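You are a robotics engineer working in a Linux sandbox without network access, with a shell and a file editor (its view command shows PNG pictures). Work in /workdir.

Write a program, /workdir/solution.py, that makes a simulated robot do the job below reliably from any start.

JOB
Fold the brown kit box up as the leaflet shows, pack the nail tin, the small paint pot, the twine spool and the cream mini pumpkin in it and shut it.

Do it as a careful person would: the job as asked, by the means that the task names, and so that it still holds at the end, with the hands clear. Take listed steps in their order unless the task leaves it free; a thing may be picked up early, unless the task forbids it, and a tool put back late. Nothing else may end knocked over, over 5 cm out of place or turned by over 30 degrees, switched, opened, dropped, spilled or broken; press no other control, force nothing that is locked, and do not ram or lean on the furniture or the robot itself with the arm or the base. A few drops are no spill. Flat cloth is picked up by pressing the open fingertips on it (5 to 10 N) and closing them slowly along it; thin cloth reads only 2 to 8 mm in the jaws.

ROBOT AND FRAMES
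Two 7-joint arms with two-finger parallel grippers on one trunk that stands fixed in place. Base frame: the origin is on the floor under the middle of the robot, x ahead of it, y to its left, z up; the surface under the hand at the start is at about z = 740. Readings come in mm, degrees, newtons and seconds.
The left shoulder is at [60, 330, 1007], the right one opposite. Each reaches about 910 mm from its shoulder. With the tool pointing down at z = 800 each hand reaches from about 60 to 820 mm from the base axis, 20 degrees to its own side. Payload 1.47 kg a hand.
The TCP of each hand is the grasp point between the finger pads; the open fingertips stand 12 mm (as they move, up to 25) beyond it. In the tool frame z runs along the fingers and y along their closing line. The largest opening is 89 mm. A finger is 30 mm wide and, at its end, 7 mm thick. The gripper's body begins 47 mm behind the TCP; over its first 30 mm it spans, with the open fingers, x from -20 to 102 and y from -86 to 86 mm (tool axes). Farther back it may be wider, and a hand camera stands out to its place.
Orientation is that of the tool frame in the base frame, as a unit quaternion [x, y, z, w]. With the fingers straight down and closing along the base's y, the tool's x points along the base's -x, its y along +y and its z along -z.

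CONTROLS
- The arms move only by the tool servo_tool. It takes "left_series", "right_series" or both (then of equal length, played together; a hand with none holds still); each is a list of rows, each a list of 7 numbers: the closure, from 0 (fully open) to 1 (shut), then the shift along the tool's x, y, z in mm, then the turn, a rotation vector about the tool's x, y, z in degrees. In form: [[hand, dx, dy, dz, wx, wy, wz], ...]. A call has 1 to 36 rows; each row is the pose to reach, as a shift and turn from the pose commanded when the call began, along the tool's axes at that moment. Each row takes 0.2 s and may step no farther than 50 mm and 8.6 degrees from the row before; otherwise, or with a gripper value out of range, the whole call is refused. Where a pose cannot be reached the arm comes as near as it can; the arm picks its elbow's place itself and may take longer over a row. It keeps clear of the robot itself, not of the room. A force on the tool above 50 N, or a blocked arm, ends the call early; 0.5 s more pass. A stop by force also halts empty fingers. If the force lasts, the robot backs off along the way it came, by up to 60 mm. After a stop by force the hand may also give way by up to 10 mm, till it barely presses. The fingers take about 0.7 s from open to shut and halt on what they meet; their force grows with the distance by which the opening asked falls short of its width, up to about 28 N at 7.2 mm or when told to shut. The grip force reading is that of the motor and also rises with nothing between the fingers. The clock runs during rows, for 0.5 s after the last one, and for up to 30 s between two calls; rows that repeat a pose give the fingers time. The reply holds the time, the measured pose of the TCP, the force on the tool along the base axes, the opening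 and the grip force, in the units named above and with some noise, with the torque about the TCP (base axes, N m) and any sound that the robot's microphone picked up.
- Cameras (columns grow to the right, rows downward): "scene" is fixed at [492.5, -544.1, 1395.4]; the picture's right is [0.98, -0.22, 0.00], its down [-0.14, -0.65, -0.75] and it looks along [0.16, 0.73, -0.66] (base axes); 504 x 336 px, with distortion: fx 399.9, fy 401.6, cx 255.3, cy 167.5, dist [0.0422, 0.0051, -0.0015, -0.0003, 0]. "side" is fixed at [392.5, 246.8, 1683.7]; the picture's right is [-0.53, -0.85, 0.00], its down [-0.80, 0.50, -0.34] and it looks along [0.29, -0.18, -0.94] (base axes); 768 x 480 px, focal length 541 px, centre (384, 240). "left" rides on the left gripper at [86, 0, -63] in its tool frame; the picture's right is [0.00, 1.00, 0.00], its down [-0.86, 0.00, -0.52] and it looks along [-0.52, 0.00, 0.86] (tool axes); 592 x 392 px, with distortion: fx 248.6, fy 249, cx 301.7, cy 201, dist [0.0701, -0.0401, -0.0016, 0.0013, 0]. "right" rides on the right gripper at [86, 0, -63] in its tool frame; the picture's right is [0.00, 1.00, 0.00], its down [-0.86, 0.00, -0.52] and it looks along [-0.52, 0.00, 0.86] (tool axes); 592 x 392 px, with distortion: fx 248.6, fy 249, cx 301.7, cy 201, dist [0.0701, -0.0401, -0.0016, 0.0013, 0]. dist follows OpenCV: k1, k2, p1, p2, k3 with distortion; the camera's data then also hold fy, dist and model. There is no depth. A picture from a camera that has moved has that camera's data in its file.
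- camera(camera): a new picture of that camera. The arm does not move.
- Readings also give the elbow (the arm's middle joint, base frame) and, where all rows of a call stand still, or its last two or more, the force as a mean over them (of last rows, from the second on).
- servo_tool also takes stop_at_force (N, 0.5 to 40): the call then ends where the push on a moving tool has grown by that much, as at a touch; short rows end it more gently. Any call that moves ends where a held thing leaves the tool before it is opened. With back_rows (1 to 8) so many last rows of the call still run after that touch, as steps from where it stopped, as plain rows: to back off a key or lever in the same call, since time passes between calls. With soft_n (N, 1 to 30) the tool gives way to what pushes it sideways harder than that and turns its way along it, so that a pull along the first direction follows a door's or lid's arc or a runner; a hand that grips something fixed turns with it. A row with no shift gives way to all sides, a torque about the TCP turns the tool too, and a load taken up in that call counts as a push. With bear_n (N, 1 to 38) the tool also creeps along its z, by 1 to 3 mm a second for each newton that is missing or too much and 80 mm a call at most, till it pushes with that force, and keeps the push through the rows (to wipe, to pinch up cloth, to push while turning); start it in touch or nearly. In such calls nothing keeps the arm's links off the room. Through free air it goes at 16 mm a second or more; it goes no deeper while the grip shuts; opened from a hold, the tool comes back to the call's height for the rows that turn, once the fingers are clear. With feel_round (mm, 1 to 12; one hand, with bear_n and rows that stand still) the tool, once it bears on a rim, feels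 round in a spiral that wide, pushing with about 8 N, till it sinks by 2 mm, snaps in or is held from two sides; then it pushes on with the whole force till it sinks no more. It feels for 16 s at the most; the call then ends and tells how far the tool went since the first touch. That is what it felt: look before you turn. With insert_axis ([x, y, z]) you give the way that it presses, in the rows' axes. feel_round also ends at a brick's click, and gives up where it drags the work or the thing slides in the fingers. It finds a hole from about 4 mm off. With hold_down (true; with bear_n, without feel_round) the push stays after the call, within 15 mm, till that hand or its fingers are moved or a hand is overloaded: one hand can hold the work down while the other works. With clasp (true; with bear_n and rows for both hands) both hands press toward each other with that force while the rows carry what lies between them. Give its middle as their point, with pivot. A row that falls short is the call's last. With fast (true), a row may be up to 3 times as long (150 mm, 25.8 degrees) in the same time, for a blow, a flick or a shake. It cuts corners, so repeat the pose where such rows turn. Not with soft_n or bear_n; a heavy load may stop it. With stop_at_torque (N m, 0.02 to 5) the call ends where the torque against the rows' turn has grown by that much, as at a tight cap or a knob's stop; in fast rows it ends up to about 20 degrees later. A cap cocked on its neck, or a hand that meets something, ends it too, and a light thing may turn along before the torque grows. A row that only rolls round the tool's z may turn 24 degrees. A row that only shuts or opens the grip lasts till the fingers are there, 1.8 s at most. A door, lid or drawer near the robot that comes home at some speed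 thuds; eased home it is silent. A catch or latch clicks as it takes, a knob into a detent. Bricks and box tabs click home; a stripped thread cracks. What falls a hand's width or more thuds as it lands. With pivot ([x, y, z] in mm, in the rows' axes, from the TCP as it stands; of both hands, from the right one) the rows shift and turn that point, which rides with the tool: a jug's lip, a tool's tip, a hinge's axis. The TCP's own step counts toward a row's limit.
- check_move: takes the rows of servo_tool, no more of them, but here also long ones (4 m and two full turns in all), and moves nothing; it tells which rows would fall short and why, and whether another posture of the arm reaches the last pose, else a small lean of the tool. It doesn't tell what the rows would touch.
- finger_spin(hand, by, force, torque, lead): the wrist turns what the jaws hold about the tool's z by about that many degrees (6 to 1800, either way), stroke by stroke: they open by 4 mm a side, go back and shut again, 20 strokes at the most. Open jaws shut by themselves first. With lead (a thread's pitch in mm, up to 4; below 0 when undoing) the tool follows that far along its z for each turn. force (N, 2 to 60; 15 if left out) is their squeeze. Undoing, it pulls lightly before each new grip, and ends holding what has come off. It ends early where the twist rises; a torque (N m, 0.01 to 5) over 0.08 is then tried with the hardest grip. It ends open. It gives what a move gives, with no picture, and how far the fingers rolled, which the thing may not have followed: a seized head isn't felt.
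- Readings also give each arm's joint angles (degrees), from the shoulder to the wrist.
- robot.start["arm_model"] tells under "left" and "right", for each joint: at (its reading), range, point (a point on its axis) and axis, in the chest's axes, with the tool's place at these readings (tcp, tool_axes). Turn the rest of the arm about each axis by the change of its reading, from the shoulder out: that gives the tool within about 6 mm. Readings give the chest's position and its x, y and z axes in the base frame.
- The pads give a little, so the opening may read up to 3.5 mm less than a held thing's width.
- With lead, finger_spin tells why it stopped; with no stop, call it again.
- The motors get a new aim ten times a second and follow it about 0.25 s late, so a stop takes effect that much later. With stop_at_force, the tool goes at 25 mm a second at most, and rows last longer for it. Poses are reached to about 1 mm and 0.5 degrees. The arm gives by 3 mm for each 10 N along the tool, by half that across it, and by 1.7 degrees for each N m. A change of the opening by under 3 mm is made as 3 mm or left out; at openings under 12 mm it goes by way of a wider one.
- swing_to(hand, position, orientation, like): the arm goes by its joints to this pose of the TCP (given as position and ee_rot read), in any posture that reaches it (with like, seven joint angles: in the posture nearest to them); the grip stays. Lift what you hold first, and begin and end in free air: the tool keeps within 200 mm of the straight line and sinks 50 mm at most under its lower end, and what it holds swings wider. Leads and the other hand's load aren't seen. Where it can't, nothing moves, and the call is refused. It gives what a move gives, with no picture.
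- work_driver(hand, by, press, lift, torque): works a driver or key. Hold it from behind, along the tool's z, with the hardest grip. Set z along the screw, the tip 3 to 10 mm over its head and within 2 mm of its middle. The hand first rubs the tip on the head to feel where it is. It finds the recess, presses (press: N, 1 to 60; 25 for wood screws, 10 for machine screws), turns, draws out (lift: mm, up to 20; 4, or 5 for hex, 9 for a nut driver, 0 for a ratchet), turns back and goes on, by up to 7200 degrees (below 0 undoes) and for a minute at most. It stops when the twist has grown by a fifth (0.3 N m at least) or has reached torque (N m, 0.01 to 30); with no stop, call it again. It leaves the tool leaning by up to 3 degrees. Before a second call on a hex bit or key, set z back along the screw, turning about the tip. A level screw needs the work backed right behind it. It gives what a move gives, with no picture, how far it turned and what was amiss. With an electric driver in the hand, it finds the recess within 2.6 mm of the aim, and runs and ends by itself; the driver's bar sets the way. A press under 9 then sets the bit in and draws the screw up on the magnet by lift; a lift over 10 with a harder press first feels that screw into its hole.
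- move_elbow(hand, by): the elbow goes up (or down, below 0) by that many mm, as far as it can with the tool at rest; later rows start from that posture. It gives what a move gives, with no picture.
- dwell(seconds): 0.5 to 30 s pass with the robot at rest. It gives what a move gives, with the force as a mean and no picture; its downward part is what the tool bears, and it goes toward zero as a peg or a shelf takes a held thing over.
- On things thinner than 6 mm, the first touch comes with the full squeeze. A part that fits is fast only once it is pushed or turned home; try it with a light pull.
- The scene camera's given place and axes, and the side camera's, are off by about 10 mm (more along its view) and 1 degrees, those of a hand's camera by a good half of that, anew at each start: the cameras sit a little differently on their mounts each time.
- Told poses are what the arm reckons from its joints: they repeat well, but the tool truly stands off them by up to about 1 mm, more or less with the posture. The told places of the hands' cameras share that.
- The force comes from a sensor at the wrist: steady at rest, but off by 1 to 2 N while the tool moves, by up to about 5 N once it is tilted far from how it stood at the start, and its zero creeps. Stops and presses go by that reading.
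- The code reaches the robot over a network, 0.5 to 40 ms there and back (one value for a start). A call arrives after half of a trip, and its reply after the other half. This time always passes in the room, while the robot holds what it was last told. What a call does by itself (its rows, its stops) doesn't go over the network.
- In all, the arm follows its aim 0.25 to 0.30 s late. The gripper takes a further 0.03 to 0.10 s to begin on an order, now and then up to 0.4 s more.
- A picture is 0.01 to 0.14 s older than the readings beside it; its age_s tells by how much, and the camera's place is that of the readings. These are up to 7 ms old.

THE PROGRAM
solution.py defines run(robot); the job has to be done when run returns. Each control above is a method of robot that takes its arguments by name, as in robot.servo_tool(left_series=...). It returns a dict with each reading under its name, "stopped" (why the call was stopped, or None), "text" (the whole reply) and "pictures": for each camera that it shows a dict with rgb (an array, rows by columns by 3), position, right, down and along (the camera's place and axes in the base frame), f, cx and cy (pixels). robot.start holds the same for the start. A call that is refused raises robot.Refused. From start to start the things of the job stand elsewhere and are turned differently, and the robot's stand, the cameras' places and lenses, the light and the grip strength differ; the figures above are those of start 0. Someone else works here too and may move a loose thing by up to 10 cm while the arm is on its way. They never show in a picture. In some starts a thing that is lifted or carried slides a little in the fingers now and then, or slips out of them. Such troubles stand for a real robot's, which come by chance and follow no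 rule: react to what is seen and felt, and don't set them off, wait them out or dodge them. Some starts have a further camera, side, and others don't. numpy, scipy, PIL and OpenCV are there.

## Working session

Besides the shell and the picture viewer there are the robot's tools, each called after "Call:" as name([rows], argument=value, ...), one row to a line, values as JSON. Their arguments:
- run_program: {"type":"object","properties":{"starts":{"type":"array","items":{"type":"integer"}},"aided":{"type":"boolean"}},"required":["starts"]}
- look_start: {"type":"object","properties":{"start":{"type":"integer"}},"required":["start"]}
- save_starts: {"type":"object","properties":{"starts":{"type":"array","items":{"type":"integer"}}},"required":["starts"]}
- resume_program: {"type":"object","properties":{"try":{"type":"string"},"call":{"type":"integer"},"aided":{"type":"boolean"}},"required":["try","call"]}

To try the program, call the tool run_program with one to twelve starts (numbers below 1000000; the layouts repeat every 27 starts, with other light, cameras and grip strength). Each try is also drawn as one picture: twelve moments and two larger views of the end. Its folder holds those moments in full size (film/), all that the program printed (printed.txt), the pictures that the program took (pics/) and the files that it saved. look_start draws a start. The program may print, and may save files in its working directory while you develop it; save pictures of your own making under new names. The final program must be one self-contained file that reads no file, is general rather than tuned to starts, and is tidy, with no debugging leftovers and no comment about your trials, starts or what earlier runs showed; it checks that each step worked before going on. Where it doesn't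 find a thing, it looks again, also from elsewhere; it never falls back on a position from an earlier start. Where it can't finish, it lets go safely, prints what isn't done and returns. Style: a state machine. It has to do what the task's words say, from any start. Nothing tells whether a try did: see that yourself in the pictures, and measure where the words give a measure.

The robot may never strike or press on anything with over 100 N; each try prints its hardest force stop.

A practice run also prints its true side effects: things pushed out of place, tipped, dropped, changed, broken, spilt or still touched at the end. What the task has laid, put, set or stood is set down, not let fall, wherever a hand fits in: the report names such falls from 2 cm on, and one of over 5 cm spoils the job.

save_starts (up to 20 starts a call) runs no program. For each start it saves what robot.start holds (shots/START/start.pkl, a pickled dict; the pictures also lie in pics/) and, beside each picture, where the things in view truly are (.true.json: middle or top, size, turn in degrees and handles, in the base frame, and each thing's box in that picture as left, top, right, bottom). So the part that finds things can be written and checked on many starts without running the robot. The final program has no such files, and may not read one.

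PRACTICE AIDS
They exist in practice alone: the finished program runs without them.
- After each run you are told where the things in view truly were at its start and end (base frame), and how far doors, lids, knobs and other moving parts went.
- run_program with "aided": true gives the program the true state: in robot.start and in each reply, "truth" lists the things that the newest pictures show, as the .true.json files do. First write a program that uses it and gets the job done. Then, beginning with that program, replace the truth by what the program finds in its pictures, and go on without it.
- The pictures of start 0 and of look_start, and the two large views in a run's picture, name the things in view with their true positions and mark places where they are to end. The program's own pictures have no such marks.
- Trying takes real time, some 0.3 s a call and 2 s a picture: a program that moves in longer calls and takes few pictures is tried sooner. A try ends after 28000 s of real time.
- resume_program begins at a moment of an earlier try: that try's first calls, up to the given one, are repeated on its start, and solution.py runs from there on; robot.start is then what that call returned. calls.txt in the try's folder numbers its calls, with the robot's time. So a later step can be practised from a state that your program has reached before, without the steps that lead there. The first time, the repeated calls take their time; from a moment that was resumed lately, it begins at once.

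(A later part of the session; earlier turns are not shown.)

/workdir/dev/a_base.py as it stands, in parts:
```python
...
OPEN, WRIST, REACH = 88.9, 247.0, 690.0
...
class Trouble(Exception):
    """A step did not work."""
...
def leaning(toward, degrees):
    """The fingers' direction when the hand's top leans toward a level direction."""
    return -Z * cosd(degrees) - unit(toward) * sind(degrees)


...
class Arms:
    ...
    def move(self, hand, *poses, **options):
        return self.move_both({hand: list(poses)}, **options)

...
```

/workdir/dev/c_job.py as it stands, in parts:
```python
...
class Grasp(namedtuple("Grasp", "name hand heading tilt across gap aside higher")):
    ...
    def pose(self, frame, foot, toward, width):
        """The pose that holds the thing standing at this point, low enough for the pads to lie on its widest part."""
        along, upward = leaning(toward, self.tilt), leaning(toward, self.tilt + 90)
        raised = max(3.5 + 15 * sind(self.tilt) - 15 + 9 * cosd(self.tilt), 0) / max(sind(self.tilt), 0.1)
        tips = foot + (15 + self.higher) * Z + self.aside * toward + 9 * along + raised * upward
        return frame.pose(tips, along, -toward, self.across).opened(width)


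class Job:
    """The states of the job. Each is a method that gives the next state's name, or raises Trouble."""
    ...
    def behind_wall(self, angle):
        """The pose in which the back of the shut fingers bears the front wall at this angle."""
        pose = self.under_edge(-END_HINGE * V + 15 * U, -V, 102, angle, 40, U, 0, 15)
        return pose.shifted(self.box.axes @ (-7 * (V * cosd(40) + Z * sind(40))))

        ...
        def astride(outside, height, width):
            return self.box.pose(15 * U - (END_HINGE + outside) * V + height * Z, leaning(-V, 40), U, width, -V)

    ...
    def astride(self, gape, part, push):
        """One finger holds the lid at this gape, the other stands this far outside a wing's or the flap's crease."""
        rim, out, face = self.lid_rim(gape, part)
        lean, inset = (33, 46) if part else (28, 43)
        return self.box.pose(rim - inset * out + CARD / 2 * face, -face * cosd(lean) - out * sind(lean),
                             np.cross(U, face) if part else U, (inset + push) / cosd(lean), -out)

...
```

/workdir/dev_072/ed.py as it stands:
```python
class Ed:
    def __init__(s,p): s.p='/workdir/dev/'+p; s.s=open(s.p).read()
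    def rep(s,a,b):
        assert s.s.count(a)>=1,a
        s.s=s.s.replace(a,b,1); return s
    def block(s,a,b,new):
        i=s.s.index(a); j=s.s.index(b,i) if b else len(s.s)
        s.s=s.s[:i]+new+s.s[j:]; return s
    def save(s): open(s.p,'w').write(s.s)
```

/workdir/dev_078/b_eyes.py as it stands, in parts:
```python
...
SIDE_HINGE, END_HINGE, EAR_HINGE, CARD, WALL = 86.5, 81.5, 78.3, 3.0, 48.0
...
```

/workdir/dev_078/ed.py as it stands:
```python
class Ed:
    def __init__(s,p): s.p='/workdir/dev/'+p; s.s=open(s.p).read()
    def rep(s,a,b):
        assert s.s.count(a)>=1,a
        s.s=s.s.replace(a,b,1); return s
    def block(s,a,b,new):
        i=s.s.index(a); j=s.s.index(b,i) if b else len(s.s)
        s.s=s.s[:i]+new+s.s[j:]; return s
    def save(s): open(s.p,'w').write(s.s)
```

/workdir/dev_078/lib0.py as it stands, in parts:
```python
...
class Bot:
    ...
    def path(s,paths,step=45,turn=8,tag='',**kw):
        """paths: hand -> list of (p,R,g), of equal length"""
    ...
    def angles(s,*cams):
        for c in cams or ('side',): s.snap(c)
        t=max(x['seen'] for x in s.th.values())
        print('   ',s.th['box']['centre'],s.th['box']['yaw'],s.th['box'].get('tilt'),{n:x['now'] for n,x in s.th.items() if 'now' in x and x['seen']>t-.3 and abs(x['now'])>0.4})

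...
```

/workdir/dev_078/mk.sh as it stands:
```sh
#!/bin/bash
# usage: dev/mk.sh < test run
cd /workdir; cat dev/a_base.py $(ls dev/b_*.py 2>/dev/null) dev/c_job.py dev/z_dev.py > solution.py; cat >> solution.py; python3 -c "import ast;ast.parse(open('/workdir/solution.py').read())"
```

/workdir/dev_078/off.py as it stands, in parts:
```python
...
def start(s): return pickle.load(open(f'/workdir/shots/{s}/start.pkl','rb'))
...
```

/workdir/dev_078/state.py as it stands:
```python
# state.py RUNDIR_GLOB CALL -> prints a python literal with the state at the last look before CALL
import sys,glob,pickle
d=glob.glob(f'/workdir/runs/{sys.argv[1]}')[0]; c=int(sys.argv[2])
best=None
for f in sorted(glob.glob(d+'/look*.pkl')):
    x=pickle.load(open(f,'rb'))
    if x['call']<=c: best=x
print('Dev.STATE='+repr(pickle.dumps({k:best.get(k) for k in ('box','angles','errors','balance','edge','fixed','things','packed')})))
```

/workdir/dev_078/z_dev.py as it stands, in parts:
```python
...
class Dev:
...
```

```bash
cd /workdir && for r in 085_start105 085_start93; do awk '/shut:/{p=1} p' runs/$r/log.txt | cut -c1-190; done
```

```text
  266s #157 shut: d[-0.2  0.1] -0.1 t0 sN=92 sF=92 feN=90 feF=90 beN=77 beF=76 front=90 top=69 inner=111
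Trouble in inner_wall: forced
294s #177 look14 [491.8  77.1] 1.6 met[54 48 44 75] sN=79 sF=75 front=52 inner=71 | d[0.2 0.1] -0.6 t0 sF=75 feN=83 feF=83 beF=72 front=52 top=39 inner=66 
  310s #184 ear: d[-0.8  1.1] -0.6 t0 sN=68 sF=75 feN=83 feF=83 beN=154 beF=72 front=51 top=38 inner=63
  321s #189 ear: d[0.1 2.1] 0.4 t0 sF=75 feN=83 feF=83 beN=90 beF=158 front=51 top=38 inner=63
334s #199 look15 [492.7  75.7] 2.0 met[45 61 44 73] sN=70 sF=76 | d[-0.7  0.7] 0.0 t0 sF=75 feN=83 feF=83 beF=91 front=51 top=38 inner=63 
348s #211 look16 [492.1  74.9] 1.9 met[60 31 64 84] sN=92 sF=94 front=50 | d[-1.1 -0.1] 0.1 t0 sN=92 sF=92 feN=88 feF=89 beN=86 beF=82 top=38 inner=63 
  360s #216 shut: d[-1.1 -2.1] -0.9 t0 sN=92 sF=92 feN=89 feF=89 beN=86 beF=84 front=81 top=5 inner=122
Trouble in inner_wall: the inner wall did not roll in
377s #232 look17 [491.4  76. ] 1.8 met[48 47 41 70] sN=79 sF=72 front=50 inner=56 | d[-0.4 -0. ] -0.8 t0 sF=75 feN=83 feF=83 beF=82 front=52 top=20 inner=71 
  393s #239 ear: d[-0.4  1. ] 0.2 t0 sN=66 sF=72 feN=83 feF=83 beN=153 beF=82 front=52 top=20 inner=71
  404s #244 ear: d[0.6 1. ] 0.2 t0 sN=66 sF=72 feF=83 beN=90 beF=155 front=52 top=20 inner=71
416s #254 look18 [492.3  75.2] 2.2 met[50 55 41 71] sN=67 sF=73 | d[-1.3  0.1] -0.2 t0 sF=72 feN=83 feF=83 beF=91 front=52 top=20 inner=71 
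430s #266 look19 [492.5  75.1] 2.2 met[76 56 63 82] sN=86 sF=94 front=48 | d[-1.5  0.1] -0.2 t0 sN=86 sF=92 feN=84 feF=89 beN=88 beF=81 top=20 inner=71 
!! 438 inner_wall:1165 stopped in row 3 (left hand): the held thing left the tool; the commanded pose is now the measured one
  443s #272 shut: d[-1.5  1.1] -0.2 t3 sN=84 sF=92 feN=86 feF=89 beN=84 beF=81 front=70 top=4 inner=104 back=3
Trouble in inner_wall: the inner wall did not roll in
Not done: locking the inner wall, folding up the back wall, sliding the box in over the table, folding the lid's wings, folding the lid's flap, packing, shutting the box. Not in the box: nai
  271s #155 shut: d[ 0.4 -0.3] 0.6 t0 sN=92 sF=92 feN=90 feF=90 beN=74 beF=75 front=90 top=69 inner=111
Trouble in inner_wall: forced
298s #175 look14 [487.6 -69.9] 0.3 met[33 55 47 81] sN=78 sF=76 front=52 inner=72 | d[0.4 0.8] 0.7 t0 sF=75 feN=83 feF=83 beF=72 front=52 top=39 inner=66 
  314s #183 ear: d[-0.6  0.9] 0.7 t0 sN=67 sF=75 feN=83 feF=83 beN=151 beF=72 front=51 top=38 inner=63
  326s #188 ear: d[0.4 0.8] -0.3 t0 sF=75 feN=83 feF=83 beN=88 beF=157 front=51 top=38 inner=63
338s #198 look15 [486.8 -70. ] 0.0 met[48 50 52 75] sN=71 sF=75 | d[0.2 1. ] -0.0 t0 sF=75 feN=83 feF=83 beF=92 front=51 top=38 inner=63 
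352s #210 look16 [487.5 -70.3] 0.3 met[30 64 72 66] sN=94 sF=94 front=52 | d[-0.5  1.3] -0.3 t0 sN=92 sF=92 feN=89 feF=89 beN=82 beF=83 top=38 inner=63 
  364s #215 shut: d[-0.5  1.3] -0.3 t2 sN=92 sF=92 feN=89 feF=89 beN=84 beF=84 front=67 top=14 inner=108 back=2
Trouble in inner_wall: the inner wall did not roll in
380s #231 look17 [486.2 -70. ] 0.0 met[44 51 45 77] sN=79 sF=75 front=51 inner=60 | d[0.8 1. ] -0.0 t0 sF=75 feN=83 feF=83 beF=82 front=51 top=27 inner=66 
  395s #238 ear: d[-1.2  1. ] -0.0 t0 sN=65 sF=75 feN=83 feF=83 beN=151 beF=82 front=51 top=27 inner=66
  407s #244 ear: d[-0.2  1. ] -0.0 t0 sF=75 feN=83 feF=83 beN=90 beF=158 front=51 top=27 inner=66
420s #254 look18 [485.6 -69.2] -0.2 met[43 54 51 80] sN=68 sF=75 | d[0.4 0.2] 0.2 t0 sF=75 feN=83 feF=83 beF=93 front=51 top=27 inner=66 
434s #266 look19 [486.5 -69.6] 0.0 met[48 71 67 80] sN=86 sF=95 front=50 | d[-0.5  0.6] -0.0 t0 sN=85 sF=92 feN=84 feF=89 beN=86 beF=83 top=27 inner=66 
  446s #271 shut: d[-0.5 -0.4] -0.0 t1 sN=91 sF=92 feN=89 feF=89 beN=90 beF=84 front=76 top=11 inner=113 back=1
Trouble in inner_wall: the inner wall did not roll in
Not done: locking the inner wall, folding up the back wall, sliding the box in over the table, folding the lid's wings, folding the lid's flap, packing, shutting the box. Not in the box: nai
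```

```bash
cd /workdir && cat > /tmp/e3.py <<'E'
import sys; sys.path.insert(0,'dev')
from ed import Ed
e=Ed('c_job.py')
e.block('''        def astride(outside, height, width):''','''        arms.move(hand, self.behind_wall(first).shifted''','''        def astride(outside, height, lean, width):
            return self.box.pose(15 * U - (END_HINGE + outside) * V + height * Z, leaning(-V, lean), U, width, -V)

        if self.angles.get("inner wall", 0) > 35:  # it is creased already and would fold too early
            arms.move(hand, astride(70, 90, 40, OPEN), astride(70, 18, 40, OPEN), astride(1, 30, 35, OPEN))
            self.dev.angles('up')  #dev
            arms.move(hand, astride(1, 36, 25, 52), pace=2)  #dev
            self.dev.angles('a')  #dev
            arms.move(hand, astride(1, 30, 12, 42), pace=2)  #dev
            self.dev.angles('b')  #dev
            arms.move(hand, astride(1, 22, 3, 28), pace=2)  #dev
            self.dev.angles('c')  #dev
            return 156
''')
e.save()
E
python3 /tmp/e3.py && (python3 dev/state.py 085_start93 198; cat <<'E'
Dev.SNAPS=True; Dev.STOP=('back_wall',); Dev.FIRST='inner_wall'
E
) | dev/mk.sh
```

```text
(no output)
```

Call:
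resume_program(try="085_start93", call=198, aided=true)

```text
start 93: the program ran to its end; ended at 390 s after 43 calls; force stops 0; side effects: none; picture: runs/086_start93/film.png
truly, at the start (base frame, mm): brown kit box middle [594.0, -2.0, 741.0], turned 21.0 degrees; nail tin middle [836.0, 32.0, 753.0], turned -34.0 degrees; brown kit box inside top [594.0, 0.0, 743.0], turned 21.0 degrees; small paint pot middle [761.0, 181.0, 757.0], turned 152.0 degrees; twine spool middle [831.0, -187.0, 757.0], turned 125.0 degrees; cream mini pumpkin middle [738.0, -250.0, 758.0], turned -85.0 degrees; brown kit box left front ear middle [529.0, -142.0, 741.0], turned to -0.0 degrees (shut 90.0, open 0.0); brown kit box left lid wing middle [426.0, 158.0, 741.0], turned to 0.0 degrees (shut 90.0, open 0.0); brown kit box lid middle [521.0, 191.0, 741.0], turned to -0.0 degrees (shut 90.0, open 0.0); brown kit box left side middle [491.0, -41.0, 741.0], turned to 0.0 degrees (shut 90.0, open 0.0); brown kit box left back ear middle [453.0, 57.0, 741.0], turned to 0.0 degrees (shut 90.0, open 0.0); brown kit box inner wall middle [651.0, -151.0, 741.0], turned to 0.0 degrees (shut 90.0, open 0.0); brown kit box wall top middle [642.0, -126.0, 741.0], turned to -0.0 degrees (shut 90.0, open 0.0); brown kit box lid flap middle [486.0, 281.0, 741.0], turned to 0.0 degrees (shut 90.0, open 0.0); brown kit box front wall middle [632.0, -101.0, 741.0], turned to -0.0 degrees (shut 90.0, open 0.0); brown kit box back wall middle [556.0, 97.0, 741.0], turned to -0.0 degrees (shut 90.0, open 0.0)
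truly, at the end (base frame, mm): brown kit box middle [486.0, -70.0, 742.0], turned 0.0 degrees; nail tin middle [836.0, 32.0, 753.0], turned -34.0 degrees; brown kit box inside top [486.0, -68.0, 743.0], turned 0.0 degrees; small paint pot middle [761.0, 181.0, 757.0], turned 152.0 degrees; twine spool middle [831.0, -187.0, 757.0], turned 125.0 degrees; cream mini pumpkin middle [738.0, -250.0, 758.0], turned -85.0 degrees; brown kit box wall top middle [487.0, -148.0, 790.0], turned to 80.7 degrees (shut 90.0, open 0.0); brown kit box front wall middle [487.0, -152.0, 766.0], turned to 89.5 degrees (shut 90.0, open 0.0); brown kit box inner wall middle [487.0, -145.0, 767.0], turned to 98.3 degrees (shut 90.0, open 0.0); brown kit box right back ear middle [547.0, 16.0, 766.0], turned to 73.6 degrees (shut 90.0, open 0.0); brown kit box lid middle [485.0, 136.0, 741.0], turned to 0.0 degrees (shut 90.0, open 0.0); brown kit box right lid wing middle [586.0, 140.0, 742.0], turned to 0.0 degrees (shut 90.0, open 0.0); brown kit box back wall middle [486.0, 36.0, 742.0], turned to -0.0 degrees (shut 90.0, open 0.0); brown kit box right side middle [573.0, -69.0, 766.0], turned to 88.9 degrees (shut 90.0, open 0.0); brown kit box left back ear middle [425.0, 16.0, 766.0], turned to 73.1 degrees (shut 90.0, open 0.0); brown kit box lid flap middle [485.0, 232.0, 742.0], turned to 0.0 degrees (shut 90.0, open 0.0)
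truly, parts that move: brown kit box left front ear turns from 90 (shut) to 0 (open) degrees: -0 at the start, -0.4 to 146.2 on the way, 89.6 at the end; brown kit box left lid wing turns from 90 (shut) to 0 (open) degrees: 0 at the start, 0 to 0 on the way, 0 at the end; brown kit box lid turns from 90 (shut) to 0 (open) degrees: -0 at the start, -0 to 0.1 on the way, 0 at the end; brown kit box left side turns from 90 (shut) to 0 (open) degrees: 0 at the start, 0 to 133 on the way, 88.9 at the end; brown kit box left back ear turns from 90 (shut) to 0 (open) degrees: 0 at the start, 0 to 153 on the way, 73.1 at the end; brown kit box inner wall turns from 90 (shut) to 0 (open) degrees: 0 at the start, 0 to 117.5 on the way, 98.3 at the end; brown kit box wall top turns from 90 (shut) to 0 (open) degrees: -0 at the start, -0 to 80.8 on the way, 80.7 at the end; brown kit box lid flap turns from 90 (shut) to 0 (open) degrees: 0 at the start, 0 to 0 on the way, 0 at the end
```

```bash
cd /workdir && cut -c1-190 runs/086_start93/log.txt | head -24
```

```text
351s #12 look1 [487.2 -69.9] 0.1 met[28 61 72 63] sN=94 sF=94 front=52 | d[-0.1  0.9] -0.1 t0 sN=92 sF=92 feN=89 feF=89 beN=82 beF=82 top=38 inner=63 
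  355s #14 up: d[-0.1  0.9] -0.1 t0 sN=92 sF=92 feN=90 feF=90 beN=82 beF=82 front=85 top=38 inner=63
  358s #16 a: d[-0.1  0.9] -0.1 t2 sN=92 sF=92 feN=90 feF=90 beN=82 beF=82 front=86 top=38 inner=63 back=2
  359s #18 b: d[-0.1  0.9] -0.1 t0 sN=92 sF=92 feN=90 feF=90 beN=82 beF=84 front=89 top=43 inner=72
  361s #20 c: d[-0.1  0.9] -0.1 t0 sN=92 sF=92 feN=90 feF=90 beN=82 beF=84 front=90 top=52 inner=92
!! 364 inner_wall:1171 stopped in row 7 (right hand): the held thing left the tool; the commanded pose is now the measured one
  365s #24 shut: d[-0.1  0.9] -0.1 t0 sN=92 sF=92 feN=90 feF=90 beN=75 beF=76 front=90 top=62 inner=118
!! 381 press_tabs_home:1151 heard: click, click
  381s #35 clicks 2 [-0.1 -0.9 19.1]: d[-1.2 -0.1] -0.1 t0 sN=89 sF=89 feN=90 feF=90 beN=73 beF=74 front=90 top=81 inner=98
390s #43 look2 [486.8 -69.9] 0.3 met[35 56 35 81]  | d[-0.8 -0.1] -0.3 t0 sF=89 feN=90 feF=90 beN=73 beF=74 front=90 top=81 inner=98 
The box is folded, packed and shut.
```

```bash
cd /workdir && cat > /tmp/e4.py <<'E'
import sys; sys.path.insert(0,'dev')
from ed import Ed
e=Ed('c_job.py')
e.block('''            arms.move(hand, astride(70, 90, 40, OPEN), astride(70, 18''','''            return 156''','''            arms.move(hand, astride(70, 90, 40, OPEN), astride(70, 18, 40, OPEN), astride(1, 35, 32, OPEN))
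            arms.move(hand, astride(1, 35, 25, 52), astride(1, 30, 12, 42), astride(1, 22, 3, 28), pace=2)
''')
e.save()
E
python3 /tmp/e4.py && cat > /tmp/hook.py <<'E'
Dev.SNAPS=False
_press=Job.press
def press(self,poses,force):
    if force==24 and not self.failures['inner_wall'] and int(self.robot.start['left_position'][0]*10)%4==0: raise Trouble('forced')
    _press(self,poses,force)
Job.press=press
E
dev/mk.sh < /tmp/hook.py
```

```text
(no output)
```

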